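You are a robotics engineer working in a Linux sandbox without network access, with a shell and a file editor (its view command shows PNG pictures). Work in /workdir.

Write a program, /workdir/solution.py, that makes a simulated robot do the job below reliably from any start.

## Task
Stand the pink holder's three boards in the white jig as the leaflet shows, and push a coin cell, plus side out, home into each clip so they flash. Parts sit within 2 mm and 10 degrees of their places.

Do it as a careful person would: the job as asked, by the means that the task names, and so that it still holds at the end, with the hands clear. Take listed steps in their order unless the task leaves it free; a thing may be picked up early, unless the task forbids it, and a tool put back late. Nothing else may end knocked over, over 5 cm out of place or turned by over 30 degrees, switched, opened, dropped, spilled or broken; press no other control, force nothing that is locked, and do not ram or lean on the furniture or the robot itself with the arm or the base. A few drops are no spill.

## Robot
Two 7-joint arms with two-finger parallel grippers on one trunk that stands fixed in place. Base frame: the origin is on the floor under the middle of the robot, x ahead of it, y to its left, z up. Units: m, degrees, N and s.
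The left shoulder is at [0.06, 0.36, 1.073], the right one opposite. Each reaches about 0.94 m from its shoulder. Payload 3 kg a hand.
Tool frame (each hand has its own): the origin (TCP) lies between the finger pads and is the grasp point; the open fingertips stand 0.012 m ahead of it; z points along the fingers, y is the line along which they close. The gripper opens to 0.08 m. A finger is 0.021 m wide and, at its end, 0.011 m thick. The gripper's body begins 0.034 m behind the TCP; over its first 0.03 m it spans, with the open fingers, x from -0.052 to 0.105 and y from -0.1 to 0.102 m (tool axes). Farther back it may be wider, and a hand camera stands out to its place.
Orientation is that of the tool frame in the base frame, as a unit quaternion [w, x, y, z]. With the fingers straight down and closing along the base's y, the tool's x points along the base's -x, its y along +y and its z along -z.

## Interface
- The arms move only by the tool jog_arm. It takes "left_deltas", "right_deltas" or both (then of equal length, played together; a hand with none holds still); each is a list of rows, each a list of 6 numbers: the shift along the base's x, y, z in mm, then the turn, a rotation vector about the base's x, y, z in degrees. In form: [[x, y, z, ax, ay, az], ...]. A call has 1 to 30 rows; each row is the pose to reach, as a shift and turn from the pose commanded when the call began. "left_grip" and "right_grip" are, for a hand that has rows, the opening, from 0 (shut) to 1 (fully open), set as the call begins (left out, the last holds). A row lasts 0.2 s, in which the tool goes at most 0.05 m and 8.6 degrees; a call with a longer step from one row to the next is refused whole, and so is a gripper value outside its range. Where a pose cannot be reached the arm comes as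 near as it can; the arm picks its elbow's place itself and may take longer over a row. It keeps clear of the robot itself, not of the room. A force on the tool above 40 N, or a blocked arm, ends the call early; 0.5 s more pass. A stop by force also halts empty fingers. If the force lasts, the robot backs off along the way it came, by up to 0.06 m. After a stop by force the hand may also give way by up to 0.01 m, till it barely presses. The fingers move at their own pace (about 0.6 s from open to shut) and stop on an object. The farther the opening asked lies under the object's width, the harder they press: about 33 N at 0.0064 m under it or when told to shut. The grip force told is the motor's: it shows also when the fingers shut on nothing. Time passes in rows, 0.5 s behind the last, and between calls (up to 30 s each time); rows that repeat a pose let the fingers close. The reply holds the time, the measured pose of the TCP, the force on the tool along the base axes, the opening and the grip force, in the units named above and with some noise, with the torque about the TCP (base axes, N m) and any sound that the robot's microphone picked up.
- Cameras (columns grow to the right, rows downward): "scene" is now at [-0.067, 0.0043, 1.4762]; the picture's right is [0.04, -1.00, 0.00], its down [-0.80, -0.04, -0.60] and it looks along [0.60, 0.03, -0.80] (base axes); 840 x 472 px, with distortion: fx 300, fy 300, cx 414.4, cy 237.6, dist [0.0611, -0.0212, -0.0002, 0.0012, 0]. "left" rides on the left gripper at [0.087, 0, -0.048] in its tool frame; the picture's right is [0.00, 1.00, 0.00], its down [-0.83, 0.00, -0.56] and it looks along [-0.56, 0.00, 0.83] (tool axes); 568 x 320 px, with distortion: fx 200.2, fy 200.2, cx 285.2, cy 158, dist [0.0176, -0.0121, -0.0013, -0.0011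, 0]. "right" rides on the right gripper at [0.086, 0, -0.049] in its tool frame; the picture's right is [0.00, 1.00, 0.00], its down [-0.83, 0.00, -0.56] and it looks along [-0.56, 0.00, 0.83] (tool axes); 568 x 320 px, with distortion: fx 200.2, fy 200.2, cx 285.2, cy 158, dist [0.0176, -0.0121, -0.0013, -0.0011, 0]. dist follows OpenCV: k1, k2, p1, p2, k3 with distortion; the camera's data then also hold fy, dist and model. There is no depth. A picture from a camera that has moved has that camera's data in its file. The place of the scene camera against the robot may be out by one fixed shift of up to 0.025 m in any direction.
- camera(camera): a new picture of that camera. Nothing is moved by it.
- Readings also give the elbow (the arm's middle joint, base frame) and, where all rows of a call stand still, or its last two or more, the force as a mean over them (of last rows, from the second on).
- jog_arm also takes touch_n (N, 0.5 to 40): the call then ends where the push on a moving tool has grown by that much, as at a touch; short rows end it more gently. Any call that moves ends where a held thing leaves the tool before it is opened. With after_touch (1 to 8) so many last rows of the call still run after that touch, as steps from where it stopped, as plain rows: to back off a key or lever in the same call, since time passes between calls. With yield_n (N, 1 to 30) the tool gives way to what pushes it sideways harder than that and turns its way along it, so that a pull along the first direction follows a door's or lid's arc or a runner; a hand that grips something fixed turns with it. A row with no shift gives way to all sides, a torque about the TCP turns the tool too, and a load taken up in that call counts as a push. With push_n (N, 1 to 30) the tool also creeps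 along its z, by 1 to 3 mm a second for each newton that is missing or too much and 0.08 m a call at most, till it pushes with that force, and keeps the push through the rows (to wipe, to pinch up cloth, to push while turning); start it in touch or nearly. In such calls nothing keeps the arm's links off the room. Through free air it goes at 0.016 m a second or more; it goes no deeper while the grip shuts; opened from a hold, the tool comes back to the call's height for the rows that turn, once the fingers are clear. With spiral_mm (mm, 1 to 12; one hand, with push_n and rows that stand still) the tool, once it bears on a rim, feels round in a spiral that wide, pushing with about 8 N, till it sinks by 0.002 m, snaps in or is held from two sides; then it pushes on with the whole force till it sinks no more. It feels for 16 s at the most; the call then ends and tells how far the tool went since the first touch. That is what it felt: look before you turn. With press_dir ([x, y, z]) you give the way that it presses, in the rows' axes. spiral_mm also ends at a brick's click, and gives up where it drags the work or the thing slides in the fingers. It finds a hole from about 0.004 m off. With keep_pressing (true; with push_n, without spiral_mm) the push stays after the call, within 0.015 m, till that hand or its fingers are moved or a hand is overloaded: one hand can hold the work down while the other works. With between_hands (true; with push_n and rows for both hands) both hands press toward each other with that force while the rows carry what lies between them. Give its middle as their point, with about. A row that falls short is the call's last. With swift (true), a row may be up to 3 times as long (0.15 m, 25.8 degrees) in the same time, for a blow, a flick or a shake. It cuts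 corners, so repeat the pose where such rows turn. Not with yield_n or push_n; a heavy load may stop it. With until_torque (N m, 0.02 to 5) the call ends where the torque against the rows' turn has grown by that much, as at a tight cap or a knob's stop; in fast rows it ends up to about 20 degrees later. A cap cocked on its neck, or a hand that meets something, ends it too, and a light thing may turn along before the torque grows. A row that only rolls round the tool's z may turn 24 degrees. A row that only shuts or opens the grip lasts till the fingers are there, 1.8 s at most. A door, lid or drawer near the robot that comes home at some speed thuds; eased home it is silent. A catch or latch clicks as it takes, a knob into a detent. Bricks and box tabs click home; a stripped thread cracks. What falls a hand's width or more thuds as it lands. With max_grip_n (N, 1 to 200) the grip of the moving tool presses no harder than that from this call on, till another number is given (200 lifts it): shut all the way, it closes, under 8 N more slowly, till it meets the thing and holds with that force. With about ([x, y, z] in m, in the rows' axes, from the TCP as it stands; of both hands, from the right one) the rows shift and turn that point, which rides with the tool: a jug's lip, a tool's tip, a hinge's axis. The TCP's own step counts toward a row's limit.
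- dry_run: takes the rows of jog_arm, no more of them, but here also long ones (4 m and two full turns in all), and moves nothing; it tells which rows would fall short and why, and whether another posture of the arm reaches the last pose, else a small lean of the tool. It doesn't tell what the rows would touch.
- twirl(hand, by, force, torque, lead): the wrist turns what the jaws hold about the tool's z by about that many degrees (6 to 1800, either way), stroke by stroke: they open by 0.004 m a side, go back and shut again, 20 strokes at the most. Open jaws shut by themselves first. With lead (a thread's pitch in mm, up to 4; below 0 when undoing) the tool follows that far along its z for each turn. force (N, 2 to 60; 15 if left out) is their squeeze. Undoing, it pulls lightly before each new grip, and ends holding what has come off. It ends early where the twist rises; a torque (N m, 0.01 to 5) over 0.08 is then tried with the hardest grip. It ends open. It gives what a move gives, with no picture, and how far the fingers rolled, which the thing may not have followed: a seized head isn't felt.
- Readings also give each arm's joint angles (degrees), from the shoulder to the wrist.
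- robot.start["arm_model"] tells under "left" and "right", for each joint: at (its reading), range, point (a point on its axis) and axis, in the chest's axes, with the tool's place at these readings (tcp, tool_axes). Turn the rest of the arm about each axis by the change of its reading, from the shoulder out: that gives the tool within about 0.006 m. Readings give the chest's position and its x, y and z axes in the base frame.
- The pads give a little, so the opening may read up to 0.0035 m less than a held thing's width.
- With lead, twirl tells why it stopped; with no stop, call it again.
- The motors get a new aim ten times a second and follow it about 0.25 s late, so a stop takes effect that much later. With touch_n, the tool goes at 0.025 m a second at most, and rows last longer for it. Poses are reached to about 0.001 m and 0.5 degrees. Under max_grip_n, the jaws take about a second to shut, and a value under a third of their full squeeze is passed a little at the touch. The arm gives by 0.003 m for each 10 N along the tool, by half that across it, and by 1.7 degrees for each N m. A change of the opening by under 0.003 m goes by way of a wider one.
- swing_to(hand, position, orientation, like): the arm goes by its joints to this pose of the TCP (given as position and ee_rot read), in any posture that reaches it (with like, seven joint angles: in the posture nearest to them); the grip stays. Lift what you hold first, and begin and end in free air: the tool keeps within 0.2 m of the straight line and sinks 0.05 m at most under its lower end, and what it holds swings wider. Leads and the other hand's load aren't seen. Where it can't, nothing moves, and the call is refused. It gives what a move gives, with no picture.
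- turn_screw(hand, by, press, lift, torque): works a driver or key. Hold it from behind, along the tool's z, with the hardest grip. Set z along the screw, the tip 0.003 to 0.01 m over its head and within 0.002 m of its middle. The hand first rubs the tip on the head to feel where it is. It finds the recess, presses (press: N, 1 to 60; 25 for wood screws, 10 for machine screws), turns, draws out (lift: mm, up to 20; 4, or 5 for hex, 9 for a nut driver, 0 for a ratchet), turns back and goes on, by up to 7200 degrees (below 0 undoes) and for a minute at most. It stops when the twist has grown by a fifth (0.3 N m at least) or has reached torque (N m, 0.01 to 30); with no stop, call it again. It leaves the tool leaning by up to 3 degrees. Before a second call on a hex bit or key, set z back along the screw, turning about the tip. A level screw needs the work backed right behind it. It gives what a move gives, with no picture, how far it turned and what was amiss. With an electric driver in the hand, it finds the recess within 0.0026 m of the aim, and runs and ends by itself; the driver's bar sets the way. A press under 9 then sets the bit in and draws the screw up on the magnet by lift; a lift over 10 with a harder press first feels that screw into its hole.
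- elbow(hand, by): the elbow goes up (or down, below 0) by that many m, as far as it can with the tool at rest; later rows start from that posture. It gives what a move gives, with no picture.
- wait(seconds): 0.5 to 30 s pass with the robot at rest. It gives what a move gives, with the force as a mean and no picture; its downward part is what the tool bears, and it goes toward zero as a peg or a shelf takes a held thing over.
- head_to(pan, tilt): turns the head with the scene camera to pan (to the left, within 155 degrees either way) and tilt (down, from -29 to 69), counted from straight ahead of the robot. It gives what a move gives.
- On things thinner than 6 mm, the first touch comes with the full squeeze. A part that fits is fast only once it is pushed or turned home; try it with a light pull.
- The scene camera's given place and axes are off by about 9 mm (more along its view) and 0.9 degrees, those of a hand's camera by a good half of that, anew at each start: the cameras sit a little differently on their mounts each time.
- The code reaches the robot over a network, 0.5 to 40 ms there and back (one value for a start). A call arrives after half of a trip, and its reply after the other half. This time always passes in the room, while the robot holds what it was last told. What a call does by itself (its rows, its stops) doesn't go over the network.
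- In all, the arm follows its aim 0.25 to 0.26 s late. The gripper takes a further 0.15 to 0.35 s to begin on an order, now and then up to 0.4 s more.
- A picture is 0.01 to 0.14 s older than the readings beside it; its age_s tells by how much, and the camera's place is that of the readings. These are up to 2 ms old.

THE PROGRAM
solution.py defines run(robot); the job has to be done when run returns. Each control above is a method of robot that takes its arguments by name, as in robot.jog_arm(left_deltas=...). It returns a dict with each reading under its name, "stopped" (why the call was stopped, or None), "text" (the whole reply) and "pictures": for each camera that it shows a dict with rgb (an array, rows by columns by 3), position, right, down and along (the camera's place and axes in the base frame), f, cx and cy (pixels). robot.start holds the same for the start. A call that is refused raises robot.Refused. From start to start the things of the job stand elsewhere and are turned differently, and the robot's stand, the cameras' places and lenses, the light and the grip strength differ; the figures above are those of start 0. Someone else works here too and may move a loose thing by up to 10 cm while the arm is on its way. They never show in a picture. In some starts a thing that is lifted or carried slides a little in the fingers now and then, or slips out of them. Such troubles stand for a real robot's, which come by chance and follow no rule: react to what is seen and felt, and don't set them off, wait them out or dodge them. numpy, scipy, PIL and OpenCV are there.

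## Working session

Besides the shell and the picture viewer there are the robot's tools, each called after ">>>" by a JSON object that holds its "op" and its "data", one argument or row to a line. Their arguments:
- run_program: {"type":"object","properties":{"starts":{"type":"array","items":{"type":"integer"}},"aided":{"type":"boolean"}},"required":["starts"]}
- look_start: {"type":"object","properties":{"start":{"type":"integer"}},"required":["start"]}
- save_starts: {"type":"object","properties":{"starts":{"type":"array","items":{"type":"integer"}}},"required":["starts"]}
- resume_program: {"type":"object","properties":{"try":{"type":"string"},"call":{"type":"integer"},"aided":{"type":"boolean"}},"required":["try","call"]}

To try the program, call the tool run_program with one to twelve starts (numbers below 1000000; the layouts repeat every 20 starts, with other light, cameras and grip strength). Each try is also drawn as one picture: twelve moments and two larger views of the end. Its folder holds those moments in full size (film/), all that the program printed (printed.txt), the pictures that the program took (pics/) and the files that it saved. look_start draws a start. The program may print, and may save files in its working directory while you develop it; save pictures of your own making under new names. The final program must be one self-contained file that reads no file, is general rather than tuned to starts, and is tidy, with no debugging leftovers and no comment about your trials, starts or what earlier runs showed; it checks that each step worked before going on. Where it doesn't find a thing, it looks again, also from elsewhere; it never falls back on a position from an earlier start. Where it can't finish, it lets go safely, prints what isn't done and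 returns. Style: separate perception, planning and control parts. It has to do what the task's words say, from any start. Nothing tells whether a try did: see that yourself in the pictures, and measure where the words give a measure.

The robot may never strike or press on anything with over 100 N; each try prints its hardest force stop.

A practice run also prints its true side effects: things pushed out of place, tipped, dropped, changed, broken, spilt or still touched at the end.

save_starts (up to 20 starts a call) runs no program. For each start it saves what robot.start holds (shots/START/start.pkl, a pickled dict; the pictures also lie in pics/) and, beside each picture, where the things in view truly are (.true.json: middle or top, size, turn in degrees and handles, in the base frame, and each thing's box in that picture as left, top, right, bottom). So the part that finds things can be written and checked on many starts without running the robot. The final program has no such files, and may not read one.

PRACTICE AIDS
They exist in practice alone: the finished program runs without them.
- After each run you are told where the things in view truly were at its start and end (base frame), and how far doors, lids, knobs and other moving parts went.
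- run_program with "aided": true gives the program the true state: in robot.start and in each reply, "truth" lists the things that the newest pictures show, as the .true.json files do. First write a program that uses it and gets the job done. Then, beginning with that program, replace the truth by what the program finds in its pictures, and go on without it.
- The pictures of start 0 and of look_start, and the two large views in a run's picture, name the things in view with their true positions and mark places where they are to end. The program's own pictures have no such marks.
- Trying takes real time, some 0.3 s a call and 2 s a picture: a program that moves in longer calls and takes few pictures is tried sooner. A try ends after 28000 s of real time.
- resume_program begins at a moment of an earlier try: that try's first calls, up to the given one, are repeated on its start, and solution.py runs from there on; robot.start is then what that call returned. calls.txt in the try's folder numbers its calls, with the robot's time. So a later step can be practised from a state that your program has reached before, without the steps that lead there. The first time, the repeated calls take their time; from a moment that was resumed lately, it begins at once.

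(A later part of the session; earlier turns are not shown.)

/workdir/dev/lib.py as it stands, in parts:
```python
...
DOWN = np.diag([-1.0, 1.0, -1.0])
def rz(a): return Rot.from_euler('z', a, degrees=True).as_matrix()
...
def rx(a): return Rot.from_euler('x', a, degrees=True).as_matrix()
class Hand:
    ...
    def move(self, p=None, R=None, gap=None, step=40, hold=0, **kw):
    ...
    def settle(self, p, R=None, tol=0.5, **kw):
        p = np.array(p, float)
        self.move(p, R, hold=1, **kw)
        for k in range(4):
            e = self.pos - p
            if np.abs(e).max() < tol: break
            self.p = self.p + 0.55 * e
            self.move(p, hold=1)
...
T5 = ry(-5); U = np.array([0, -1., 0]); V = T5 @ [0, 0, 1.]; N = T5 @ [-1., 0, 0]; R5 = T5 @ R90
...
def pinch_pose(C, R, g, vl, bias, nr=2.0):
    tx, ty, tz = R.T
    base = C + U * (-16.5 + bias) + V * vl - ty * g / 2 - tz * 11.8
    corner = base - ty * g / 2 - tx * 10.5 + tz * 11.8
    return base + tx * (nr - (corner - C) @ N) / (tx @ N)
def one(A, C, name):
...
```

>>> {"op": "run_program", "data": {
  "starts": [1,2,3,5,6,7],
  "aided": true
}}

```text
start 1: the program ran to its end; ended at 442 s after 283 calls; force stops 0; side effects: none; picture: runs/046_start1/film.png
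truly, at the start (base frame, m): fresh coin cell middle [0.41, 0.18, 0.768], turned -90.0 degrees; fresh coin cell middle [0.41, 0.135, 0.768], turned -90.0 degrees; flasher board middle [0.41, -0.05, 0.768], turned 0.0 degrees; fresh coin cell middle [0.41, 0.09, 0.768], turned -90.0 degrees; leaflet middle [0.675, 0.062, 0.883], turned -92.0 degrees; strip of 14 circuit boards middle [0.822, 0.314, 0.753], turned -93.0 degrees; strip of 13 circuit boards middle [0.816, 0.383, 0.777], turned 74.0 degrees; strip of 11 circuit boards middle [0.795, 0.418, 0.774], turned 87.0 degrees; strip of 13 circuit boards middle [0.837, 0.354, 0.765], turned -94.0 degrees; strip of 13 circuit boards middle [0.835, 0.343, 0.759], turned 88.0 degrees; strip of 14 circuit boards middle [0.829, 0.391, 0.766], turned -91.0 degrees; strip of 14 circuit boards middle [0.842, 0.35, 0.753], turned -92.0 degrees; strip of 14 circuit boards middle [0.84, 0.385, 0.759], turned 91.0 degrees
truly, at the end (base frame, m): flasher board middle [0.503, 0.121, 0.776], turned -90.0 degrees; fresh coin cell middle [0.502, 0.121, 0.776], turned -87.0 degrees; flasher board middle [0.503, 0.065, 0.776], turned -90.0 degrees; fresh coin cell middle [0.502, 0.065, 0.776], turned -89.0 degrees; flasher board middle [0.503, 0.009, 0.776], turned -90.0 degrees; fresh coin cell middle [0.502, 0.009, 0.776], turned -89.0 degrees; leaflet middle [0.675, 0.062, 0.883], turned -92.0 degrees; plug charger middle [0.615, 0.635, 0.762], turned 105.0 degrees
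 [-2.   3.7 -0.3] [('b', [0.2, -0.1, 1.8], 95), ('c', [2.7, 1.4, 0.5], 95)]
   stroke 26.2 [0.5 6.5 1.2] 26.6 [-0.   1.4  1.2] F [1.1 6.7 0.6] [('b', [0.2, -0.1, 1.8], 95), ('c', [-0.2, 0.1, 0.8], 95)]
   stroke 25.0 [0.4 5.1 1.5] 25.9 [-0.5  1.8  1.6] F [3.4 9.6 1.2] [('b', [0.2, -0.1, 1.8], 95), ('c', [-0.2, 0.1, 0.8], 95)]
   c1grip in hand [ 0.1 -0.  16.8] -90.0 89 20 gap 2.0 err [ 0.   0.1 -0.2  0.1  0.1 -0.1]
   c1lift in hand [-0.1 -0.  19.8] -89.0 88 19 gap 2.0 err [ 0.  -0.1 -0.2  0.1  0.1 -0.1]
   c1over in hand [-0.4  0.5 19.3] -90.0 92 20 gap 2.0 err [-0.   0.   0.   0.4  0.2 -0.2]
   in [16.3 -0.  -0.2] [ 0.4  0.  -0.3]
   rest [('b', [-1.0, -0.1, 1.8], 95), ('c', [9.6, -0.1, 0.2], 96)]
   stroke 30.5 [0.1 6.  1.4] 30.6 [-0.3  0.6  2.4] F [-2.4  4.9 -1.5] [('b', [0.0, -0.1, 1.8], 95), ('c', [7.5, 2.1, 0.2], 96)]
   stroke 29.4 [0.4 6.8 1.6] 29.0 [-0.2  0.8  1.4] F [-1.9  3.7  0.5] [('b', [0.0, -0.1, 1.8], 95), ('c', [4.6, 0.8, 0.4], 96)]
   stroke 28.1 [0.4 6.8 1.5] 27.7 [-0.5  0.7  1.7] F [-1.8  3.8 -0.9] [('b', [0.0, -0.1, 1.8], 95), ('c', [1.8, 0.9, 0.6], 95)]
   stroke 26.2 [0.1 6.1 1.2] 26.5 [-0.6  0.9  1.4] F [1.8 7.4 1.5] [('b', [0.0, -0.1, 1.8], 95), ('c', [0.4, 0.9, 0.7], 95)]
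   stroke 25.6 [0.  4.4 0.9] 25.8 [0.1 2.4 0.6] F [-0.6  7.3  1.3] [('b', [0.0, -0.1, 1.8], 95), ('c', [-0.3, 0.3, 0.8], 95)]
   c2grip in hand [-0.2  0.3 16.8] -90.0 89 20 gap 2.2 err [ 0.3 -0.3 -0.2  0.2 -0.1  0.1]
   c2lift in hand [-0.3  0.5 16.8] -90.0 89 20 gap 2.2 err [-0.5  0.6 -0.2  0.2 -0.1  0.1]
   c2over in hand [ 0.   0.6 19. ] -89.0 93 20 gap 2.2 err [-0.  -0.4 -0.3  0.3 -0.2  0. ]
   in [15.7  0.3  0.2] [ 1.8  1.8 -0.2]
   rest [('b', [-1.2, -0.1, 1.8], 95), ('c', [9.4, 0.0, 0.2], 96)]
   stroke 30.2 [-0.1  5.5  0.8] 29.8 [-0.2  0.7  1.2] F [-1.8  6.5 -0.2] [('b', [-0.2, -0.1, 1.8], 95), ('c', [6.7, 1.6, 0.2], 96)]
   stroke 29.4 [0.  5.9 1.2] 29.3 [-0.2  0.6  0.7] F [-1.7  5.5  0.6] [('b', [-0.2, -0.1, 1.8], 95), ('c', [4.5, 0.9, 0.4], 96)]
   stroke 28.3 [0.1 5.7 0.5] 28.4 [-0.8  0.6  0.9] F [-0.7  7.   0.9] [('b', [-0.2, -0.1, 1.8], 95), ('c', [3.1, 1.0, 0.5], 96)]
   stroke 26.4 [0.4 6.5 1.2] 26.5 [-0.3  0.8  0.9] F [-1.2  7.2  1. ] [('b', [-0.2, -0.1, 1.8], 95), ('c', [0.3, 1.1, 0.7], 95)]
   stroke 25.6 [0.1 5.4 0.8] 26.3 [-0.1  1.3  0.7] F [-0.8  9.   2.1] [('b', [-0.2, -0.1, 1.8], 95), ('c', [-0.4, 0.4, 0.8], 95)]
   stroke 25.0 [0.2 4.2 0.7] 26.2 [-0.6  1.9  0.6] F [1.4 8.9 1.3] [('b', [-0.2, -0.1, 1.8], 95), ('c', [-0.4, 0.4, 0.8], 95)]

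start 2: the program ran to its end; ended at 469 s after 299 calls; force stops 0; side effects: none; picture: runs/046_start2/film.png
truly, at the start (base frame, m): flasher board middle [0.31, 0.03, 0.768], turned 0.0 degrees; fresh coin cell middle [0.31, 0.18, 0.768], turned -90.0 degrees; fresh coin cell middle [0.31, 0.135, 0.768], turned -90.0 degrees; flasher board middle [0.31, -0.05, 0.768], turned 0.0 degrees; fresh coin cell middle [0.31, 0.09, 0.768], turned -90.0 degrees; leaflet middle [0.556, 0.061, 0.883], turned -91.0 degrees; strip of 14 circuit boards middle [0.722, 0.314, 0.753], turned -93.0 degrees; strip of 13 circuit boards middle [0.716, 0.383, 0.777], turned 74.0 degrees; strip of 13 circuit boards middle [0.735, 0.343, 0.759], turned 88.0 degrees; strip of 13 circuit boards middle [0.737, 0.354, 0.765], turned -94.0 degrees; strip of 11 circuit boards middle [0.695, 0.418, 0.774], turned 87.0 degrees; strip of 14 circuit boards middle [0.742, 0.35, 0.753], turned -92.0 degrees; strip of 14 circuit boards middle [0.729, 0.391, 0.766], turned -91.0 degrees; strip of 14 circuit boards middle [0.74, 0.385, 0.759], turned 91.0 degrees; strip of 14 circuit boards middle [0.721, 0.419, 0.762], turned 94.0 degrees; strip of 15 circuit boards middle [0.742, 0.392, 0.753], turned -89.0 degrees
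truly, at the end (base frame, m): flasher board middle [0.403, 0.121, 0.776], turned -90.0 degrees; fresh coin cell middle [0.402, 0.121, 0.777], turned -91.0 degrees; flasher board middle [0.403, 0.065, 0.776], turned -90.0 degrees; fresh coin cell middle [0.402, 0.065, 0.776], turned -88.0 degrees; flasher board middle [0.403, 0.009, 0.776], turned -90.0 degrees; fresh coin cell middle [0.402, 0.009, 0.777], turned -89.0 degrees; leaflet middle [0.556, 0.061, 0.883], turned -91.0 degrees; plug charger middle [0.515, 0.635, 0.762], turned 105.0 degrees; strip of 9 circuit boards middle [0.664, 0.605, 0.757], turned 107.0 degrees; strip of 9 circuit boards middle [0.68, 0.535, 0.753], turned 100.0 degrees; strip of 11 circuit boards middle [0.699, 0.533, 0.766], turned 120.0 degrees; strip of 8 circuit boards middle [0.695, 0.568, 0.757], turned -77.0 degrees; strip of 12 circuit boards middle [0.69, 0.589, 0.753], turned -77.0 degrees; strip of 10 circuit boards middle [0.699, 0.542, 0.759], turned -78.0 degrees; strip of 11 circuit boards middle [0.695, 0.418, 0.774], turned 87.0 degrees; strip of 14 circuit boards middle [0.723, 0.449, 0.767], turned -82.0 degrees
 F [-1.4  4.2 -0.1] [('b', [0.2, -0.1, 1.8], 95), ('c', [2.0, 0.7, 0.6], 95)]
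   stroke 25.9 [0.7 5.5 0.9] 26.3 [-0.3  1.1  1.3] F [2.  8.  0.2] [('b', [0.2, -0.1, 1.8], 95), ('c', [0.6, 0.8, 0.7], 95)]
   c1grip in hand [-0.4  0.  17. ] -90.0 89 20 gap 2.2 err [ 0.1 -0.4  0.  -0.1  0.2  0.2]
   c1lift in hand [-0.2  0.3 17. ] -90.0 89 20 gap 2.2 err [ 0.3 -1.2  0.  -0.1  0.1  0.2]
   c1over in hand [-0.1  0.3 16.9] -90.0 95 20 gap 2.2 err [-0.1  0.4 -0.4 -0.2 -0.  -0. ]
   in [15.6 -0.2 -0.4] [0.3 0.1 0.3]
   rest [('b', [-1.0, -0.1, 1.8], 95), ('c', [10.4, 0.6, 1.1], 97)]
   stroke 31.5 [0.3 6.2 0.9] 31.5 [-0.   0.8  1. ] F [-1.6  7.3 -0.1] [('b', [0.0, -0.1, 1.8], 95), ('c', [7.5, 2.1, 0.2], 96)]
   stroke 30.0 [0.3 6.5 1.2] 29.2 [0.  0.8 0.8] F [ 0.4  3.9 -0.3] [('b', [0.0, -0.1, 1.8], 95), ('c', [5.4, 1.5, 0.3], 96)]
   stroke 29.1 [-0.   6.   1.2] 28.6 [0.2 0.8 0.8] F [1.1 5.4 0.7] [('b', [0.0, -0.1, 1.8], 95), ('c', [3.2, 0.8, 0.5], 95)]
   stroke 28.1 [-0.1  5.6  1.7] 27.2 [-0.1  0.9  1.8] F [-0.9  6.   0.3] [('b', [0.0, -0.1, 1.8], 95), ('c', [1.8, 0.9, 0.6], 95)]
   stroke 25.7 [0.3 5.3 1.1] 26.2 [-0.3  1.2  1.6] F [-0.   8.   0.4] [('b', [0.0, -0.1, 1.8], 95), ('c', [-0.3, 0.3, 0.8], 95)]
   stroke 25.6 [0.3 3.8 1.4] 26.5 [0.2 0.8 1. ] F [-1.   8.7  1.3] [('b', [0.0, -0.1, 1.8], 95), ('c', [-0.3, 0.3, 0.8], 95)]
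   c2grip in hand [-0.1 -0.4 17. ] -90.0 92 20 gap 2.5 err [-0.4 -0.1  0.   0.1  0.1  0.3]
   c2lift in hand [-0.4  0.2 17.5] -90.0 92 19 gap 2.5 err [-0.8 -0.4  1.5  0.1  0.1  0.3]
   c2over in hand [-0.6 -0.4 17. ] -90.0 96 20 gap 2.5 err [-0.8  0.1 -0.4 -0.1  0.1  0.1]
   in [15.  -0.5 -0.4] [0.3 0.1 0.6]
   rest [('b', [-1.2, -0.1, 1.8], 95), ('c', [10.2, 0.7, 0.1], 96)]
   stroke 30.5 [0.  5.8 1.5] 30.1 [-0.6  0.9  2.1] F [-1.8  7.1  0. ] [('b', [-0.2, -0.1, 1.8], 95), ('c', [6.7, 1.6, 0.2], 96)]
   stroke 30.0 [0.2 6.1 1. ] 30.0 [-0.6  0.9  2.6] F [-0.8  7.2 -0.6] [('b', [-0.2, -0.1, 1.8], 95), ('c', [5.9, 0.9, 0.3], 96)]
   stroke 30.0 [-0.   5.7  1.1] 29.3 [-0.3  0.7  1.9] F [-0.3  8.  -0. ] [('b', [-0.2, -0.1, 1.8], 95), ('c', [5.2, 1.6, 0.3], 96)]
   stroke 29.4 [-0.2  5.4  0.7] 29.4 [-0.6  0.8  1. ] F [0.8 8.4 1. ] [('b', [-0.2, -0.1, 1.8], 95), ('c', [4.5, 0.9, 0.4], 96)]
   stroke 27.8 [0.6 6.1 0.9] 27.6 [-0.   0.8  0.3] F [-2.2  5.1  0.4] [('b', [-0.2, -0.1, 1.8], 95), ('c', [1.7, 1.0, 0.6], 95)]
   stroke 26.1 [0.3 6.  1. ] 26.1 [-0.2  1.7  0.8] F [-1.8  6.2 -0.7] [('b', [-0.2, -0.1, 1.8], 95), ('c', [0.3, 1.1, 0.7], 95)]

start 3: the program ran to its end; ended at 482 s after 312 calls; force stops 0; side effects: none; picture: runs/046_start3/film.png
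truly, at the start (base frame, m): flasher board middle [0.31, 0.03, 0.768], turned 0.0 degrees; fresh coin cell middle [0.31, 0.18, 0.768], turned -90.0 degrees; flasher board middle [0.31, -0.009, 0.768], turned -180.0 degrees; fresh coin cell middle [0.31, 0.135, 0.768], turned -90.0 degrees; flasher board middle [0.31, -0.05, 0.768], turned 0.0 degrees; fresh coin cell middle [0.31, 0.09, 0.768], turned -90.0 degrees; leaflet middle [0.556, 0.061, 0.883], turned -91.0 degrees; strip of 14 circuit boards middle [0.722, 0.314, 0.753], turned -93.0 degrees; parts tray middle [0.76, -0.01, 0.767], turned 87.0 degrees; strip of 13 circuit boards middle [0.716, 0.383, 0.777], turned 74.0 degrees; strip of 13 circuit boards middle [0.735, 0.343, 0.759], turned 88.0 degrees; strip of 13 circuit boards middle [0.737, 0.354, 0.765], turned -94.0 degrees; strip of 11 circuit boards middle [0.695, 0.418, 0.774], turned 87.0 degrees; strip of 14 circuit boards middle [0.742, 0.35, 0.753], turned -92.0 degrees; strip of 14 circuit boards middle [0.729, 0.391, 0.766], turned -91.0 degrees; strip of 14 circuit boards middle [0.74, 0.385, 0.759], turned 91.0 degrees
truly, at the end (base frame, m): flasher board middle [0.403, 0.121, 0.776], turned -90.0 degrees; fresh coin cell middle [0.402, 0.121, 0.776], turned -90.0 degrees; flasher board middle [0.403, 0.065, 0.776], turned -90.0 degrees; fresh coin cell middle [0.402, 0.065, 0.777], turned -88.0 degrees; flasher board middle [0.403, 0.009, 0.776], turned -90.0 degrees; fresh coin cell middle [0.402, 0.009, 0.776], turned -89.0 degrees; leaflet middle [0.556, 0.061, 0.883], turned -91.0 degrees; plug charger middle [0.515, 0.635, 0.762], turned 105.0 degrees; strip of 9 circuit boards middle [0.664, 0.605, 0.757], turned 107.0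 degrees; strip of 9 circuit boards middle [0.68, 0.535, 0.753], turned 100.0 degrees; strip of 11 circuit boards middle [0.699, 0.533, 0.766], turned 120.0 degrees; strip of 8 circuit boards middle [0.695, 0.568, 0.757], turned -77.0 degrees; strip of 12 circuit boards middle [0.69, 0.589, 0.753], turned -77.0 degrees; strip of 10 circuit boards middle [0.699, 0.542, 0.759], turned -78.0 degrees; strip of 11 circuit boards middle [0.695, 0.418, 0.774], turned 87.0 degrees; strip of 14 circuit boards middle [0.723, 0.449, 0.767], turned -82.0 degrees
  1.6] F [2.  8.4 0.3] [('b', [0.2, -0.1, 1.8], 95), ('c', [0.6, 0.8, 0.7], 95)]
   stroke 25.1 [0.3 4.5 1.6] 26.3 [-0.6  0.8  1.3] F [4.1 8.9 0.5] [('b', [0.2, -0.1, 1.8], 95), ('c', [-0.2, 0.1, 0.8], 95)]
   c1grip in hand [ 1.  -0.4 17.4] -90.0 91 20 gap 2.2 err [-0.4  1.1  0.4 -0.2  0.1 -0.2]
   c1lift in hand [ 1.  -0.3 17.1] -90.0 91 19 gap 2.2 err [ 0.7  1.1  0.1 -0.2  0.1 -0.2]
   c1over in hand [ 0.7  0.2 16.9] -89.0 96 19 gap 2.2 err [-0.2  0.2 -0.4 -0.1 -0.1  0.2]
   in [13.9  0.9 -0.4] [0.9 1.  1.1]
   rest [('b', [-1.0, -0.1, 1.8], 95), ('c', [10.3, 0.6, 0.1], 96)]
   stroke 30.5 [0.1 5.8 1.6] 30.5 [-0.1  0.7  2.1] F [-1.8  3.8 -0.5] [('b', [0.0, -0.1, 1.8], 95), ('c', [7.5, 2.1, 0.2], 96)]
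   stroke 30.1 [0.2 5.3 0.5] 30.0 [-0.4  0.7  1. ] F [ 0.7  8.5 -0.5] [('b', [0.0, -0.1, 1.8], 95), ('c', [6.1, 0.7, 0.3], 96)]
   stroke 29.4 [-0.1  5.3  1.6] 29.1 [0.1 0.6 1.9] F [-2.6  6.9  0.3] [('b', [0.0, -0.1, 1.8], 95), ('c', [4.6, 0.8, 0.4], 96)]
   stroke 28.9 [0.1 5.4 1.2] 29.0 [-0.4  0.9  1.2] F [-2.3  5.   0.8] [('b', [0.0, -0.1, 1.8], 95), ('c', [3.2, 0.8, 0.5], 95)]
   stroke 27.5 [0.2 6.7 1.2] 27.1 [-0.2  0.7  0.9] F [0.5 6.3 1.2] [('b', [0.0, -0.1, 1.8], 95), ('c', [1.1, 0.2, 0.7], 95)]
   stroke 25.6 [0.  5.1 1.3] 26.2 [-0.3  0.6  1.4] F [ 0.4  9.5 -0.1] [('b', [0.0, -0.1, 1.8], 95), ('c', [0.4, 0.9, 0.7], 95)]
   c2grip in hand [ 0.4  0.5 16.4] -90.0 89 20 gap 2.1 err [ 0.5  0.4 -0.6  0.1  0.1  0.2]
   c2lift in hand [ 0.1 -0.4 16.8] -90.0 89 20 gap 2.1 err [-0.4  0.1 -0.2  0.1  0.1  0.2]
   c2over in hand [ 0.3 -0.3 16.5] -90.0 94 20 gap 2.1 err [ 0.4  0.   0.1 -0.   0.3  0.1]
   in [14.9 -0.6 -0.8] [ 0.5 -0.1  0.7]
   rest [('b', [-1.2, -0.1, 1.8], 95), ('c', [8.0, 0.1, 0.2], 97)]
   stroke 29.9 [0.  5.9 1.3] 30.0 [-0.1  0.6  1.6] F [-1.   5.6 -0.3] [('b', [-0.2, -0.1, 1.8], 95), ('c', [6.0, 2.3, 0.2], 96)]
   stroke 29.8 [0.2 6.2 1. ] 28.9 [-0.1  1.   1.5] F [-1.7  3.8 -0.3] [('b', [-0.2, -0.1, 1.8], 95), ('c', [3.8, 1.7, 0.4], 95)]
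   stroke 28.1 [0.4 5.8 0.7] 27.8 [-0.   0.7  0.7] F [-1.9  5.4  1. ] [('b', [-0.2, -0.1, 1.8], 95), ('c', [2.4, 0.3, 0.6], 96)]
   stroke 26.4 [0.3 5.9 1. ] 26.6 [0.1 0.6 0.9] F [-0.4  8.4 -0.4] [('b', [-0.2, -0.1, 1.8], 95), ('c', [0.3, 1.1, 0.7], 95)]
   stroke 25.5 [0.1 4.7 0.8] 26.4 [-0.3  0.9  1.1] F [ 0.1  7.  -0. ] [('b', [-0.2, -0.1, 1.8], 95), ('c', [-0.4, 0.4, 0.8], 95)]
   stroke 25.5 [0.1 3.7 1.9] 26.4 [-0.4  0.6  1.5] F [1.4 9.1 0.9] [('b', [-0.2, -0.1, 1.8], 95), ('c', [-0.4, 0.4, 0.8], 95)]

start 5: the program ran to its end; ended at 413 s after 265 calls; force stops 0; side effects: none; picture: runs/046_start5/film.png
truly, at the start (base frame, m): flasher board middle [0.36, 0.08, 0.768], turned 0.0 degrees; fresh coin cell middle [0.36, 0.23, 0.768], turned -90.0 degrees; flasher board middle [0.36, 0.04, 0.768], turned -180.0 degrees; fresh coin cell middle [0.36, 0.185, 0.768], turned -90.0 degrees; flasher board middle [0.36, 0.0, 0.768], turned 0.0 degrees; fresh coin cell middle [0.36, 0.14, 0.768], turned -90.0 degrees; leaflet middle [0.621, 0.115, 0.883], turned -90.0 degrees; strip of 11 circuit boards middle [0.745, 0.468, 0.774], turned 87.0 degrees; strip of 13 circuit boards middle [0.766, 0.433, 0.777], turned 74.0 degrees; strip of 14 circuit boards middle [0.779, 0.44, 0.766], turned -91.0 degrees; strip of 13 circuit boards middle [0.787, 0.404, 0.765], turned -94.0 degrees; strip of 14 circuit boards middle [0.772, 0.364, 0.753], turned -93.0 degrees; strip of 14 circuit boards middle [0.771, 0.469, 0.762], turned 94.0 degrees; strip of 13 circuit boards middle [0.785, 0.393, 0.759], turned 88.0 degrees; strip of 14 circuit boards middle [0.773, 0.499, 0.767], turned -82.0 degrees; strip of 14 circuit boards middle [0.79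, 0.435, 0.759], turned 91.0 degrees
truly, at the end (base frame, m): flasher board middle [0.453, 0.171, 0.776], turned -90.0 degrees; fresh coin cell middle [0.452, 0.171, 0.776], turned -90.0 degrees; flasher board middle [0.453, 0.115, 0.776], turned -90.0 degrees; fresh coin cell middle [0.452, 0.115, 0.776], turned -88.0 degrees; flasher board middle [0.453, 0.059, 0.776], turned -90.0 degrees; fresh coin cell middle [0.452, 0.058, 0.778], turned -90.0 degrees; leaflet middle [0.621, 0.115, 0.883], turned -90.0 degrees; plug charger middle [0.565, 0.685, 0.762], turned 105.0 degrees; strip of 9 circuit boards middle [0.714, 0.654, 0.757], turned 107.0 degrees
2 [0.9 6.6 1. ] 27.0 [0.1 0.7 0.7] F [-0.2  5.4  0.9] [('b', [0.2, -0.1, 1.8], 95), ('c', [1.2, 0.1, 0.7], 96)]
   stroke 25.2 [0.8 5.3 0.8] 25.8 [0.3 2.1 0.7] F [1.8 8.5 0.9] [('b', [0.2, -0.1, 1.8], 95), ('c', [-0.2, 0.1, 0.8], 95)]
   c1grip in hand [-0.2  0.2 16.6] -90.0 90 20 gap 1.9 err [ 0.2 -0.2 -0.4  0.1 -0.1 -0.2]
   c1lift in hand [-0.5  0.5 16.8] -90.0 90 20 gap 1.9 err [-0.5 -0.5 -0.2  0.2  0.  -0.2]
   c1over in hand [-0.  -0.4 16.7] -90.0 95 20 gap 1.9 err [ 0.3 -0.5 -0.7  0.   0.1 -0.2]
   in [14.5 -0.1 -0.4] [0.  0.2 0. ]
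   rest [('b', [0.0, -0.1, 1.8], 95), ('c', [10.4, 0.6, 1.1], 97)]
   stroke 30.1 [0.5 6.3 1.3] 29.8 [-0.1  0.6  0.7] F [0.7 6.  1.2] [('b', [0.0, -0.1, 1.8], 95), ('c', [6.8, 1.4, 0.2], 96)]
   stroke 29.3 [0.3 5.7 1.5] 28.6 [-0.2  0.9  0.2] F [0.4 5.5 0.1] [('b', [0.0, -0.1, 1.8], 95), ('c', [4.6, 0.8, 0.4], 96)]
   stroke 27.7 [0.5 5.6 0.9] 27.0 [-0.3  0.7  1.1] F [1.2 6.8 1.1] [('b', [0.0, -0.1, 1.8], 95), ('c', [1.8, 0.9, 0.6], 95)]
   stroke 26.0 [0.2 5.2 1.4] 26.6 [-0.   0.7  1. ] F [0.9 6.5 1.2] [('b', [0.0, -0.1, 1.8], 95), ('c', [0.4, 0.9, 0.7], 95)]
   stroke 25.4 [0.1 4.7 0.9] 26.5 [-0.4  0.8  0.8] F [1.8 7.7 0.6] [('b', [0.0, -0.1, 1.8], 95), ('c', [-0.3, 0.3, 0.8], 95)]
   stroke 23.4 [0.6 6.6 1.4] 25.8 [-0.8  1.5  1.5] F [2.1 7.9 0.8] [('b', [0.0, -0.1, 1.8], 95), ('c', [-0.3, 0.3, 0.8], 95)]
   c2grip in hand [ 0.4 -0.  16.9] -90.0 89 20 gap 1.8 err [ 0.   0.4 -0.1  0.   0.  -0.2]
   c2lift in hand [ 0.4  0.2 17.6] -90.0 89 20 gap 1.8 err [ 0.2  0.4 -0.4  0.   0.  -0.2]
   c2over in hand [ 0.6  0.4 17.3] -90.0 94 20 gap 1.8 err [-0.   0.2  0.   0.3 -0.  -0.3]
   in [15.3 -0.5 -0.7] [ 1.2 -0.2  1.5]
   rest [('b', [-0.2, -0.1, 1.8], 95), ('c', [9.5, 0.1, 1.2], 97)]
   stroke 30.1 [0.4 5.7 0.8] 30.1 [0.2 0.6 0.6] F [-2.1  5.   0. ] [('b', [-0.2, -0.1, 1.8], 95), ('c', [6.7, 1.6, 0.2], 96)]
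   stroke 29.9 [0.  5.  0.8] 29.9 [0.  0.7 0.6] F [-1.3  5.6  0.1] [('b', [-0.2, -0.1, 1.8], 95), ('c', [6.7, 1.6, 0.2], 96)]
   stroke 29.6 [0.2 5.9 0.5] 29.6 [-0.2  0.6  0.6] F [1.2 7.3 1. ] [('b', [-0.2, -0.1, 1.8], 95), ('c', [5.9, 0.9, 0.3], 96)]
   stroke 29.3 [0.3 6.1 1.3] 29.2 [-0.3  0.8  0.8] F [1.2 6.7 1.2] [('b', [-0.2, -0.1, 1.8], 95), ('c', [5.2, 1.6, 0.3], 96)]
   stroke 28.8 [0.2 5.7 1.5] 28.6 [-0.3  0.6  1.3] F [1.1 5.  1.3] [('b', [-0.2, -0.1, 1.8], 95), ('c', [3.1, 1.0, 0.5], 96)]
   stroke 27.5 [0.3 6.  1.7] 27.5 [0.1 0.8 1. ] F [-1.8  4.   0. ] [('b', [-0.2, -0.1, 1.8], 95), ('c', [1.7, 1.0, 0.6], 95)]

start 6: the program ran to its end; ended at 437 s after 274 calls; force stops 1, the hardest at 40 N; side effects: none; picture: runs/046_start6/film.png
truly, at the start (base frame, m): flasher board middle [0.31, -0.07, 0.768], turned 0.0 degrees; fresh coin cell middle [0.31, 0.08, 0.768], turned -90.0 degrees; flasher board middle [0.31, -0.109, 0.768], turned -180.0 degrees; fresh coin cell middle [0.31, 0.035, 0.768], turned -90.0 degrees; flasher board middle [0.31, -0.15, 0.768], turned 0.0 degrees; fresh coin cell middle [0.31, -0.01, 0.768], turned -90.0 degrees; leaflet middle [0.571, -0.035, 0.883], turned -90.0 degrees; strip of 14 circuit boards middle [0.722, 0.214, 0.753], turned -93.0 degrees; strip of 13 circuit boards middle [0.716, 0.283, 0.777], turned 74.0 degrees; strip of 13 circuit boards middle [0.737, 0.254, 0.765], turned -94.0 degrees; strip of 13 circuit boards middle [0.735, 0.243, 0.759], turned 88.0 degrees; strip of 11 circuit boards middle [0.695, 0.318, 0.774], turned 87.0 degrees; strip of 14 circuit boards middle [0.743, 0.25, 0.753], turned -92.0 degrees; strip of 14 circuit boards middle [0.729, 0.291, 0.766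], turned -91.0 degrees; strip of 14 circuit boards middle [0.74, 0.285, 0.759], turned 91.0 degrees; strip of 14 circuit boards middle [0.721, 0.319, 0.762], turned 94.0 degrees
truly, at the end (base frame, m): flasher board middle [0.403, 0.021, 0.776], turned -90.0 degrees; fresh coin cell middle [0.402, 0.021, 0.776], turned -88.0 degrees; flasher board middle [0.403, -0.035, 0.776], turned -90.0 degrees; fresh coin cell middle [0.402, -0.035, 0.776], turned -90.0 degrees; flasher board middle [0.403, -0.091, 0.776], turned -90.0 degrees; fresh coin cell middle [0.402, -0.091, 0.776], turned -90.0 degrees; leaflet middle [0.571, -0.035, 0.883], turned -90.0 degrees; plug charger middle [0.515, 0.535, 0.762], turned 105.0 degrees; strip of 9 circuit boards middle [0.664, 0.505, 0.757], turned 107.0 degrees; strip of 9 circuit boards middle [0.68, 0.435, 0.753], turned 100.0 degrees; strip of 11 circuit boards middle [0.699, 0.433, 0.766], turned 120.0 degrees; strip of 8 circuit boards middle [0.695, 0.468, 0.757], turned -77.0 degrees; strip of 12 circuit boards middle [0.69, 0.489, 0.753], turned -77.0 degrees; strip of 10 circuit boards middle [0.699, 0.442, 0.759], turned -78.0 degrees; strip of 11 circuit boards middle [0.695, 0.318, 0.774], turned 87.0 degrees
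.2, -0.1, 1.8], 95), ('c', [-0.2, 0.1, 0.8], 95)]
   c1grip in hand [-0.4 -0.1 17.2] -90.0 91 20 gap 1.9 err [-0.1 -0.4  0.2  0.  -0.  -0.2]
   c1lift in hand [-1.  -0.1 17.3] -90.0 91 20 gap 1.9 err [-0.1 -1.   0.3  0.1  0.1 -0.2]
   c1over in hand [-0.5 -0.4 18.1] -90.0 96 20 gap 1.9 err [ 0.1  0.1 -0.3 -0.2  0.1 -0.3]
   in [14.3 -0.2 -0.2] [-0.1  0.2  0.5]
   rest [('b', [-1.0, -0.1, 1.8], 95), ('c', [9.6, -0.1, 0.2], 96)]
   !! ['stopped in row 8 (right hand): the force on the tool passed its limit at 40 N (the readings are from after the stop); the commanded pose is now the measured one']
   stroke 30.2 [0.5 5.7 1.1] 42.3 [-6.3  0.9  2.3] F [ 0.5  0.6 -0.2] [('b', [0.0, -0.1, 1.8], 95), ('c', [7.5, 2.1, 0.2], 95)]
   stroke 35.5 [1.2 6.5 0.3] 33.0 [0.3 0.9 0.6] F [-1.   7.9  0.4] [('b', [0.0, -0.1, 1.8], 95), ('c', [7.5, 2.1, 0.2], 96)]
   stroke 29.4 [0.5 5.8 0.8] 29.2 [-0.1  0.8  0.7] F [1.  7.1 1. ] [('b', [0.0, -0.1, 1.8], 95), ('c', [4.6, 0.8, 0.4], 96)]
   stroke 28.0 [0.5 5.4 1.2] 27.4 [-0.   0.7  1.3] F [0.6 9.1 1.2] [('b', [0.0, -0.1, 1.8], 95), ('c', [1.8, 0.9, 0.6], 96)]
   stroke 25.3 [0.3 5.4 0.7] 26.1 [0.2 0.9 0.9] F [2.7 8.2 1.3] [('b', [0.0, -0.1, 1.8], 95), ('c', [-0.3, 0.3, 0.8], 95)]
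   c2grip in hand [-0.5  0.  17. ] -90.0 89 20 gap 1.8 err [ 0.  -0.4  0.  -0.4 -0.1 -0. ]
   c2lift in hand [-0.3 -0.5 17.2] -90.0 90 20 gap 1.8 err [-0.5 -0.2  0.2 -0.4  0.1 -0. ]
   c2over in hand [-0.6 -0.6 17.6] -90.0 95 20 gap 1.8 err [-0.   0.2  0.2 -0.3 -0.  -0. ]
   in [15.  -0.4 -0.5] [ 0.2 -0.1  0.3]
   rest [('b', [-1.2, -0.1, 1.8], 95), ('c', [8.0, 0.1, 0.2], 97)]
   stroke 30.6 [0.1 5.6 1. ] 29.8 [-0.2  0.8  1. ] F [-3.5 10.  -1. ] [('b', [-0.2, -0.1, 1.8], 95), ('c', [6.7, 1.6, 0.2], 96)]
   stroke 29.2 [0.4 6.1 0.7] 28.5 [-0.   0.8  0.8] F [-1.7  7.2 -1. ] [('b', [-0.2, -0.1, 1.8], 95), ('c', [4.5, 0.9, 0.4], 96)]
   stroke 28.1 [-0.1  5.9  0.7] 28.0 [-0.4  1.   1.3] F [ 0.3  6.7 -0.1] [('b', [-0.2, -0.1, 1.8], 95), ('c', [2.4, 0.3, 0.6], 96)]
   stroke 26.3 [0.3 5.9 0.6] 26.6 [-0.3  0.7  1.3] F [ 0.3 10.   0.7] [('b', [-0.2, -0.1, 1.8], 95), ('c', [0.3, 1.1, 0.7], 95)]
   stroke 25.4 [0.1 4.7 0.7] 26.5 [-0.1  0.8  1. ] F [-0.5  7.3  1.1] [('b', [-0.2, -0.1, 1.8], 95), ('c', [0.3, 1.1, 0.7], 95)]
   !! ['stopped in row 3 (right hand): the held thing left the tool; the commanded pose is now the measured one']
   stroke 25.1 [0.2 4.8 0.8] 26.8 [-0.7  0.8  0.9] F [-0.8 11.7  1.8] [('b', [-0.2, -0.1, 1.8], 95), ('c', [-0.4, 0.4, 0.8], 95)]

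start 7: the program ran to its end; ended at 445 s after 294 calls; force stops 0; side effects: none; picture: runs/046_start7/film.png
truly, at the start (base frame, m): flasher board middle [0.31, 0.08, 0.768], turned 0.0 degrees; fresh coin cell middle [0.31, 0.23, 0.768], turned -90.0 degrees; flasher board middle [0.31, 0.041, 0.768], turned -180.0 degrees; fresh coin cell middle [0.31, 0.185, 0.768], turned -90.0 degrees; flasher board middle [0.31, 0.0, 0.768], turned 0.0 degrees; fresh coin cell middle [0.31, 0.14, 0.768], turned -90.0 degrees; leaflet middle [0.571, 0.115, 0.883], turned -90.0 degrees; parts tray middle [0.76, 0.04, 0.767], turned 87.0 degrees; strip of 13 circuit boards middle [0.716, 0.433, 0.777], turned 74.0 degrees; strip of 11 circuit boards middle [0.694, 0.468, 0.774], turned 87.0 degrees; strip of 14 circuit boards middle [0.722, 0.364, 0.753], turned -93.0 degrees; strip of 13 circuit boards middle [0.737, 0.404, 0.765], turned -94.0 degrees; strip of 13 circuit boards middle [0.735, 0.393, 0.759], turned 88.0 degrees; strip of 14 circuit boards middle [0.729, 0.441, 0.766], turned -91.0 degrees; strip of 14 circuit boards middle [0.742, 0.4, 0.753], turned -92.0 degrees; strip of 14 circuit boards middle [0.721, 0.469, 0.762], turned 94.0 degrees
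truly, at the end (base frame, m): flasher board middle [0.403, 0.171, 0.776], turned -90.0 degrees; fresh coin cell middle [0.402, 0.171, 0.776], turned -88.0 degrees; flasher board middle [0.403, 0.115, 0.776], turned -90.0 degrees; fresh coin cell middle [0.402, 0.115, 0.776], turned -89.0 degrees; flasher board middle [0.403, 0.059, 0.776], turned -90.0 degrees; fresh coin cell middle [0.402, 0.059, 0.776], turned -91.0 degrees; leaflet middle [0.571, 0.115, 0.883], turned -90.0 degrees; plug charger middle [0.515, 0.685, 0.762], turned 105.0 degrees; strip of 9 circuit boards middle [0.664, 0.655, 0.757], turned 107.0 degrees; strip of 9 circuit boards middle [0.68, 0.585, 0.753], turned 100.0 degrees; strip of 11 circuit boards middle [0.699, 0.583, 0.766], turned 120.0 degrees; strip of 8 circuit boards middle [0.695, 0.618, 0.757], turned -77.0 degrees; strip of 12 circuit boards middle [0.69, 0.639, 0.753], turned -77.0 degrees; strip of 10 circuit boards middle [0.699, 0.592, 0.759], turned -78.0 degrees; strip of 11 circuit boards middle [0.694, 0.468, 0.774], turned 87.0 degrees; strip of 14 circuit boards middle [0.723, 0.499, 0.767], turned -82.0 degrees
.6 1.2] 26.8 [-0.   0.7  0.8] F [-0.8  5.1  1.1] [('b', [0.2, -0.1, 1.8], 95), ('c', [0.6, 0.8, 0.7], 95)]
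   stroke 25.0 [0.6 5.4 1. ] 26.5 [-0.9  1.1  1.2] F [3.1 7.6 0.7] [('b', [0.2, -0.1, 1.8], 95), ('c', [-0.2, 0.1, 0.8], 95)]
   c1grip in hand [ 0.5 -0.5 17.2] -89.0 91 20 gap 1.8 err [-0.6  0.5  0.2  0.  -0.3  0.1]
   c1lift in hand [ 0.3 -0.1 17.8] -89.0 91 20 gap 1.8 err [-0.2  0.3 -0.2  0.  -0.3  0.1]
   c1over in hand [ 0.9 -0.4 17.3] -90.0 96 20 gap 1.8 err [ 0.2  0.4 -0.1  0.  -0.  -0.1]
   in [14.8  0.5  0.1] [-0.1  0.1 -0.1]
   rest [('b', [-1.0, -0.1, 1.8], 95), ('c', [8.2, 0.0, 1.2], 97)]
   stroke 29.9 [0.5 6.1 1.4] 29.8 [-0.2  1.   1.9] F [-2.7  4.  -0.2] [('b', [0.0, -0.1, 1.8], 95), ('c', [6.8, 1.4, 0.2], 95)]
   stroke 29.5 [0.2 5.8 1.5] 29.3 [-0.3  0.7  1.2] F [1.3 9.5 0.2] [('b', [0.0, -0.1, 1.8], 95), ('c', [5.4, 1.5, 0.3], 96)]
   stroke 28.8 [-0.1  5.6  1.9] 28.3 [-0.2  0.7  1.5] F [-2.1  6.1 -0.7] [('b', [0.0, -0.1, 1.8], 95), ('c', [3.2, 0.8, 0.5], 96)]
   stroke 27.0 [0.1 6.3 1.4] 26.6 [-0.3  0.7  0.9] F [-0.5  6.8  1.4] [('b', [0.0, -0.1, 1.8], 95), ('c', [0.4, 0.9, 0.7], 95)]
   !! ['stopped in row 6 (right hand): the held thing left the tool; the commanded pose is now the measured one']
   stroke 25.2 [0.3 3.9 1.2] 26.0 [0.2 1.8 1.2] F [-1.2  7.   0.2] [('b', [0.0, -0.1, 1.8], 95), ('c', [-0.3, 0.3, 0.8], 95)]
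   c2grip in hand [-0.4 -0.1 16.8] -90.0 90 20 gap 2.1 err [-0.2 -0.4 -0.2 -0.1 -0.2 -0.3]
   c2lift in hand [-0.6  0.2 17.2] -90.0 90 20 gap 2.1 err [-0.9  0.4  0.2 -0.1 -0.2 -0.3]
   c2over in hand [-0.1  0.4 18.8] -90.0 96 20 gap 2.1 err [-0.1 -0.4 -0.5  0.   0.1 -0.4]
   in [16.2 -0.2 -0.2] [0.5 0.3 0.3]
   rest [('b', [-1.2, -0.1, 1.8], 95), ('c', [8.7, 0.8, 0.2], 96)]
   stroke 29.9 [0.  5.8 1.5] 29.5 [-0.3  0.9  1.1] F [-2.5  5.2 -0.3] [('b', [-0.2, -0.1, 1.8], 95), ('c', [5.9, 0.9, 0.3], 96)]
   stroke 29.1 [0.1 5.8 1. ] 29.1 [-0.3  0.7  0.8] F [0.3 9.  1.2] [('b', [-0.2, -0.1, 1.8], 95), ('c', [4.5, 0.9, 0.4], 96)]
   stroke 27.6 [0.3 6.3 1.1] 27.6 [-0.3  0.7  1.7] F [-2.2  5.8 -0. ] [('b', [-0.2, -0.1, 1.8], 95), ('c', [2.4, 0.3, 0.6], 96)]
   stroke 24.7 [0.1 6.7 0.8] 26.4 [-0.4  1.5  1.9] F [ 0.4  6.6 -0.7] [('b', [-0.2, -0.1, 1.8], 95), ('c', [-0.4, 0.4, 0.8], 95)]
   !! ['stopped in row 1 (right hand): the held thing left the tool; the commanded pose is now the measured one']
   stroke 26.0 [-0.1  4.1  1.2] 26.1 [0.2 1.1 0.9] F [-1.7  7.9  0.7] [('b', [-0.2, -0.1, 1.8], 95), ('c', [-0.4, 0.4, 0.8], 95)]
```

```bash
cd /workdir; for s in 1 2 3 5 6 7; do echo "start $s"; grep -E "b[0-9](grip|lift|over)|c0(grip|lift|over)" runs/046_start$s/printed.txt | sed -E 's/ gap.*//; s/in hand//; s/  +/ /g' | paste -sd' ' | cut -c1-520; grep -E "down|board" runs/046_start$s/printed.txt | sed -E 's/  +/ /g' | paste -sd' '; done
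cp dev/lib.py solution.py; cat >> solution.py <<'EOF'
def run(robot):
    A = Hand(robot, 'right')
    A.move([470, 0, 900]); A.move(R=DOWN)
    for ys, F, bias in [(71.2, 3, 1.0), (15, 5, 1.0), (-41.2, 5, 2.0)]:
        C = np.array([504.8, ys, 776.3])
        def pose(g, vr, b=bias):
            R = T5 @ rx(-np.degrees(np.arcsin((vr - 4) / g))) @ rz(-12) @ DOWN
            return pinch_pose(C, R, g, 4, b, 1.4), R
        p, R = pose(31, 7)
        A.move(p + V * 30, R, gap=43, hold=2); A.settle(p, step=5); print('F', F, 'bias', bias)
        for j in range(5):
            A.move(gap=0, max_grip_n=F, hold=8); g0 = A.gap; f0 = UVN @ A.force
            A.move(*pose(g0 - 1.5, -0.5), step=0.5, hold=2); g = A.gap; f = UVN @ A.force
            A.move(gap=g + 7, hold=3)
            A.settle(*pose(g, np.clip(1.5 * (g - 25.7) + 3, 3, 7)), tol=0.7); print(' %.1f %.1f' % (g0, g), f0, f, one(A, C, 'x')[1:])
            if g0 < 26.2 and g < 26.6: break
        A.move(A.p + V * 30, step=10)
EOF
```

```text
start 1
 b0grip [ 0.2 0.1 15.1] 0.0 89 21  b0lift [ 0.6 0.4 14.4] 0.0 89 21  b0over [ 0.3 -0. 14.7] -90.0 96 22  b1grip [-0.3 -0.3 15. ] 180.0 90 21  b1lift [ 0.3 -0.5 14.4] 180.0 90 21  b1over [-0.6 0.2 14.6] -91.0 97 22  b2grip [-0.2 -0.1 15.1] 0.0 91 21  b2lift [-0. -0.1 15.1] 0.0 91 21  b2over [-0.4 -0.1 14.3] -90.0 98 21  c0grip [-0.3 0.2 16.9] -90.0 89 20  c0lift [-0.4 0.1 17.5] -90.0 89 19  c0over [-0.7 -0.3 16.9] -90.0 94 20
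 down [-0.7 5.6 0.4] [ 0.4 -0. 0.7]  board [('b', [-0.8, -0.1, 1.8], 95)]  down [-0.8 9. 0.6] [-0.3 0. 0.3]  board [('b', [-1.0, -0.1, 1.8], 95)]  down [-0.3 8.8 0.5] [ 0.3 -1.7 0.9]  board [('b', [-0.2, -0.1, 1.8], 94)]
start 2
 b0grip [ 0.5 -0.1 15.1] 0.0 87 21  b0lift [ 0.7 -0.2 14.4] 0.0 89 21  b0over [ 0.7 0.4 15.1] -90.0 96 21  b1grip [ 0.4 0. 15.1] 180.0 89 21  b1lift [ 0.3 -0.2 14.3] 180.0 89 21  b1over [ 0.6 -0.1 14.8] -90.0 96 21  b2grip [-0.7 -0.3 15.1] -1.0 92 21  b2lift [-0.9 -0.8 14.7] -1.0 91 21  b2over [-0.3 -0.5 15. ] -91.0 98 22  c0grip [ 0.9 -0.2 16.8] -90.0 90 20  c0lift [ 0.5 -0.5 17.2] -90.0 90 19  c0over [ 1.2 0.5 16.4] -90.0 95 19
 down [-0.9 3.9 0.8] [ 0. 0.5 -0.8]  board [('b', [-0.8, -0.1, 1.8], 95)]  down [0.5 8.1 0.1] [ 0.4 -0.2 0.9]  board [('b', [0.0, -0.1, 1.8], 95)]  down [-0.1 9.5 0.1] [-0.1 0.8 -0.3]  board [('b', [-0.2, -0.1, 1.8], 95)]
start 3
 b0grip [ 0.2 0.1 15.2] 0.0 90 21  b0lift [ 0.5 -0.2 15.3] 0.0 90 21  b0over [ 0.7 0.3 14.8] -90.0 97 21  b1grip [ 0.2 0.5 13.3] -180.0 88 21  b1lift [-0.1 -0.4 14. ] -180.0 88 21  b1over [ 0.6 0.1 14. ] -90.0 95 21  b2grip [-0.3 0.6 15.1] 0.0 88 21  b2lift [-0.8 -0.1 15. ] 0.0 89 21  b2over [-0.4 -0.4 15.1] -90.0 96 22  c0grip [-0.3 -0. 17.1] -90.0 89 20  c0lift [-0.1 -0.3 17.2] -90.0 90 20  c0over [-0.6 -0.1 17.5] -90.0 95 20
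 down [0. 9.8 0.1] [-0.1 -0.1 0.2]  board [('b', [0.2, -0.1, 1.8], 95)]  down [0.1 4. 0.1] [-0.1 -1.3 0. ]  board [('b', [0.0, -0.1, 1.8], 95)]  down [-0.6 6.8 0.6] [ 0.3 -0.7 -0. ]  board [('b', [-1.2, -0.1, 1.8], 95)]
start 5
 b0grip [ 0.2 -0.4 14.9] -1.0 90 21  b0lift [ 0.4 -0.5 14.9] -1.0 90 21  b0over [ 0.2 0.4 14.9] -90.0 97 21  b1grip [-0.1 -0.1 15.2] 180.0 90 21  b1lift [ 0.3 -0.4 14.5] 180.0 90 21  b1over [-0.3 0.4 14.6] -91.0 97 22  b2grip [-0.3 -0.6 16.1] 0.0 91 21  b2lift [-0.7 -0.6 16.2] 0.0 91 21  b2over [-0.2 -0.2 15.4] -90.0 98 21  c0grip [ 0.3 0.2 17.1] -90.0 89 20  c0lift [ 0.5 0.3 17.3] -90.0 89 20  c0over [ 0.6 0. 17.2] -90.0 94 20
 down [0. 3.6 0.7] [-0.6 0.6 2.9]  board [('b', [0.2, -0.1, 1.8], 95)]  down [0.4 8.7 0.6] [-0.2 -0.3 0.3]  board [('b', [0.0, -0.1, 1.8], 95)]  down [1. 9.6 0.6] [ 1.2 0.5 -0.5]  board [('b', [-0.2, -0.1, 1.8], 95)]
start 6
 b0grip [-0.3 0.2 15. ] 0.0 90 21  b0lift [-0.7 -0.6 14.2] 0.0 90 21  b0over [ 0. 0.2 14.1] -90.0 97 21  b1grip [-0.2 0.1 14.1] 180.0 89 21  b1lift [-0.3 0.2 14.2] 180.0 89 21  b1over [ 0.2 -0.4 14.7] -91.0 96 22  b2grip [ 0.2 -0. 15.2] -1.0 90 21  b2lift [ 0.4 -0.4 14.2] -1.0 90 21  b2over [ 0.1 -0.1 14.9] -91.0 97 22  c0grip [ 0.1 -0.1 16.9] -90.0 89 20  c0lift [-0.4 -0.4 16.8] -90.0 89 20  c0over [-0.2 -0.3 16.9] -91.0 95 20
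 down [ 0.9 9. -0. ] [-1.4 0.8 0.6]  board [('b', [0.2, -0.1, 1.8], 95)]  down [-0.4 4.5 0.5] [-0.5 1. -0.1]  board [('b', [0.0, -0.1, 1.8], 95)]  down [-0.2 4.5 0.6] [-1.5 -0.1 1.9]  board [('b', [-1.2, -0.1, 1.8], 95)]
start 7
 b0grip [-0.2 0.2 14.9] 0.0 89 21  b0lift [ 0. 0. 14.3] 0.0 89 21  b0over [-0.1 -0.3 13.9] -90.0 96 21  b1grip [-0.3 -0.4 14.6] 180.0 90 21  b1lift [-0.2 -0.4 14. ] 180.0 90 21  b1over [-0.6 -0.3 14.2] -91.0 97 22  b2grip [-0.2 -0. 15.4] 0.0 90 21  b2lift [-0.6 0.2 15.2] 0.0 90 20  b2over [-0.1 -0. 15.1] -90.0 96 22  c0grip [ 0.2 -0. 16.9] -90.0 89 20  c0lift [-0.3 -0. 17.5] -90.0 90 19  c0over [ 0.1 0.2 18.5] -90.0 96 20
 down [0. 4. 0.6] [-0.7 0.6 3.2]  board [('b', [-0.8, -0.1, 1.8], 94)]  down [0.9 8.3 0.1] [-0.2 0.8 0.3]  board [('b', [-1.0, -0.1, 1.8], 95)]  down [0.5 3.3 0.6] [0.5 0.3 3.2]  board [('b', [-0.2, -0.1, 1.8], 95)]
```

>>> {"op": "resume_program", "data": {
  "try": "031_start0",
  "call": 88,
  "aided": true
}}

```text
start 0: the program ran to its end; ended at 318 s after 72 calls; force stops 0; side effects: none; picture: runs/047_start0/film.png
truly, at the start (base frame, m): flasher board middle [0.41, -0.02, 0.768], turned 0.0 degrees; fresh coin cell middle [0.41, 0.13, 0.768], turned -90.0 degrees; flasher board middle [0.41, -0.06, 0.768], turned -180.0 degrees; fresh coin cell middle [0.41, 0.085, 0.768], turned -90.0 degrees; flasher board middle [0.41, -0.1, 0.768], turned 0.0 degrees; fresh coin cell middle [0.41, 0.04, 0.768], turned -90.0 degrees; leaflet middle [0.671, 0.015, 0.883], turned -90.0 degrees; strip of 14 circuit boards middle [0.822, 0.264, 0.753], turned -93.0 degrees; strip of 13 circuit boards middle [0.816, 0.333, 0.777], turned 74.0 degrees; strip of 11 circuit boards middle [0.795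, 0.368, 0.774], turned 87.0 degrees; strip of 13 circuit boards middle [0.837, 0.304, 0.765], turned -94.0 degrees; strip of 13 circuit boards middle [0.835, 0.293, 0.759], turned 88.0 degrees; strip of 14 circuit boards middle [0.829, 0.34, 0.766], turned -91.0 degrees; strip of 14 circuit boards middle [0.843, 0.3, 0.753], turned -92.0 degrees; strip of 14 circuit boards middle [0.84, 0.335, 0.759], turned 91.0 degrees; strip of 14 circuit boards middle [0.821, 0.369, 0.762], turned 94.0 degrees
truly, at the end (base frame, m): flasher board middle [0.503, 0.071, 0.776], turned -90.0 degrees; fresh coin cell middle [0.502, 0.072, 0.776], turned -89.0 degrees; flasher board middle [0.503, 0.015, 0.776], turned -90.0 degrees; fresh coin cell middle [0.502, 0.016, 0.776], turned -88.0 degrees; flasher board middle [0.503, -0.041, 0.776], turned -90.0 degrees; fresh coin cell middle [0.502, -0.041, 0.776], turned -88.0 degrees; leaflet middle [0.671, 0.015, 0.883], turned -90.0 degrees; plug charger middle [0.615, 0.585, 0.762], turned 105.0 degrees; parts tray middle [0.86, -0.06, 0.767], turned 87.0 degrees
F 3 bias 1.0
 30.6 29.7 [-0.6  0.  -0.5] [0.6 4.5 0.5] [('c', [5.5, 1.3, 0.3], 96)]
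 29.0 28.9 [-2.1  1.4 -0.5] [0.1 6.1 1. ] [('c', [4.8, 0.6, 0.4], 95)]
 27.6 27.8 [-2.8  0.5 -0.2] [1.7 7.8 2.1] [('c', [2.0, 0.7, 0.6], 95)]
 23.6 26.4 [-3.5  1.2 -1.5] [2.7 9.2 0.8] [('c', [-0.9, 0.8, 0.8], 95)]
F 5 bias 1.0
 30.0 29.8 [-1.1  0.7 -0.4] [-0.1  5.2  0.4] [('c', [5.4, 1.5, 0.3], 96)]
 29.2 28.5 [-2.3 -0.4 -0. ] [-0.5  4.3  0.5] [('c', [2.6, 1.6, 0.5], 95)]
 25.9 26.4 [-2.5  1.4 -0.4] [2.  7.8 2.5] [('c', [-1.0, 1.0, 0.8], 95)]
F 5 bias 2.0
 30.4 29.6 [-2.1  0.8 -1. ] [-2.5  6.7  0.9] [('c', [6.0, 2.3, 0.2], 96)]
 29.5 29.2 [-2.7 -0.1 -0.3] [-2.6  5.9  0.2] [('c', [5.2, 1.6, 0.3], 96)]
 28.7 29.0 [-3.  -0.2 -0.4] [-1.7  6.5  1.3] [('c', [2.4, 1.7, 0.5], 95)]
 25.8 26.5 [-4.   1.3  0.1] [0.  7.6 1.8] [('c', [-0.4, 0.4, 0.8], 95)]
```

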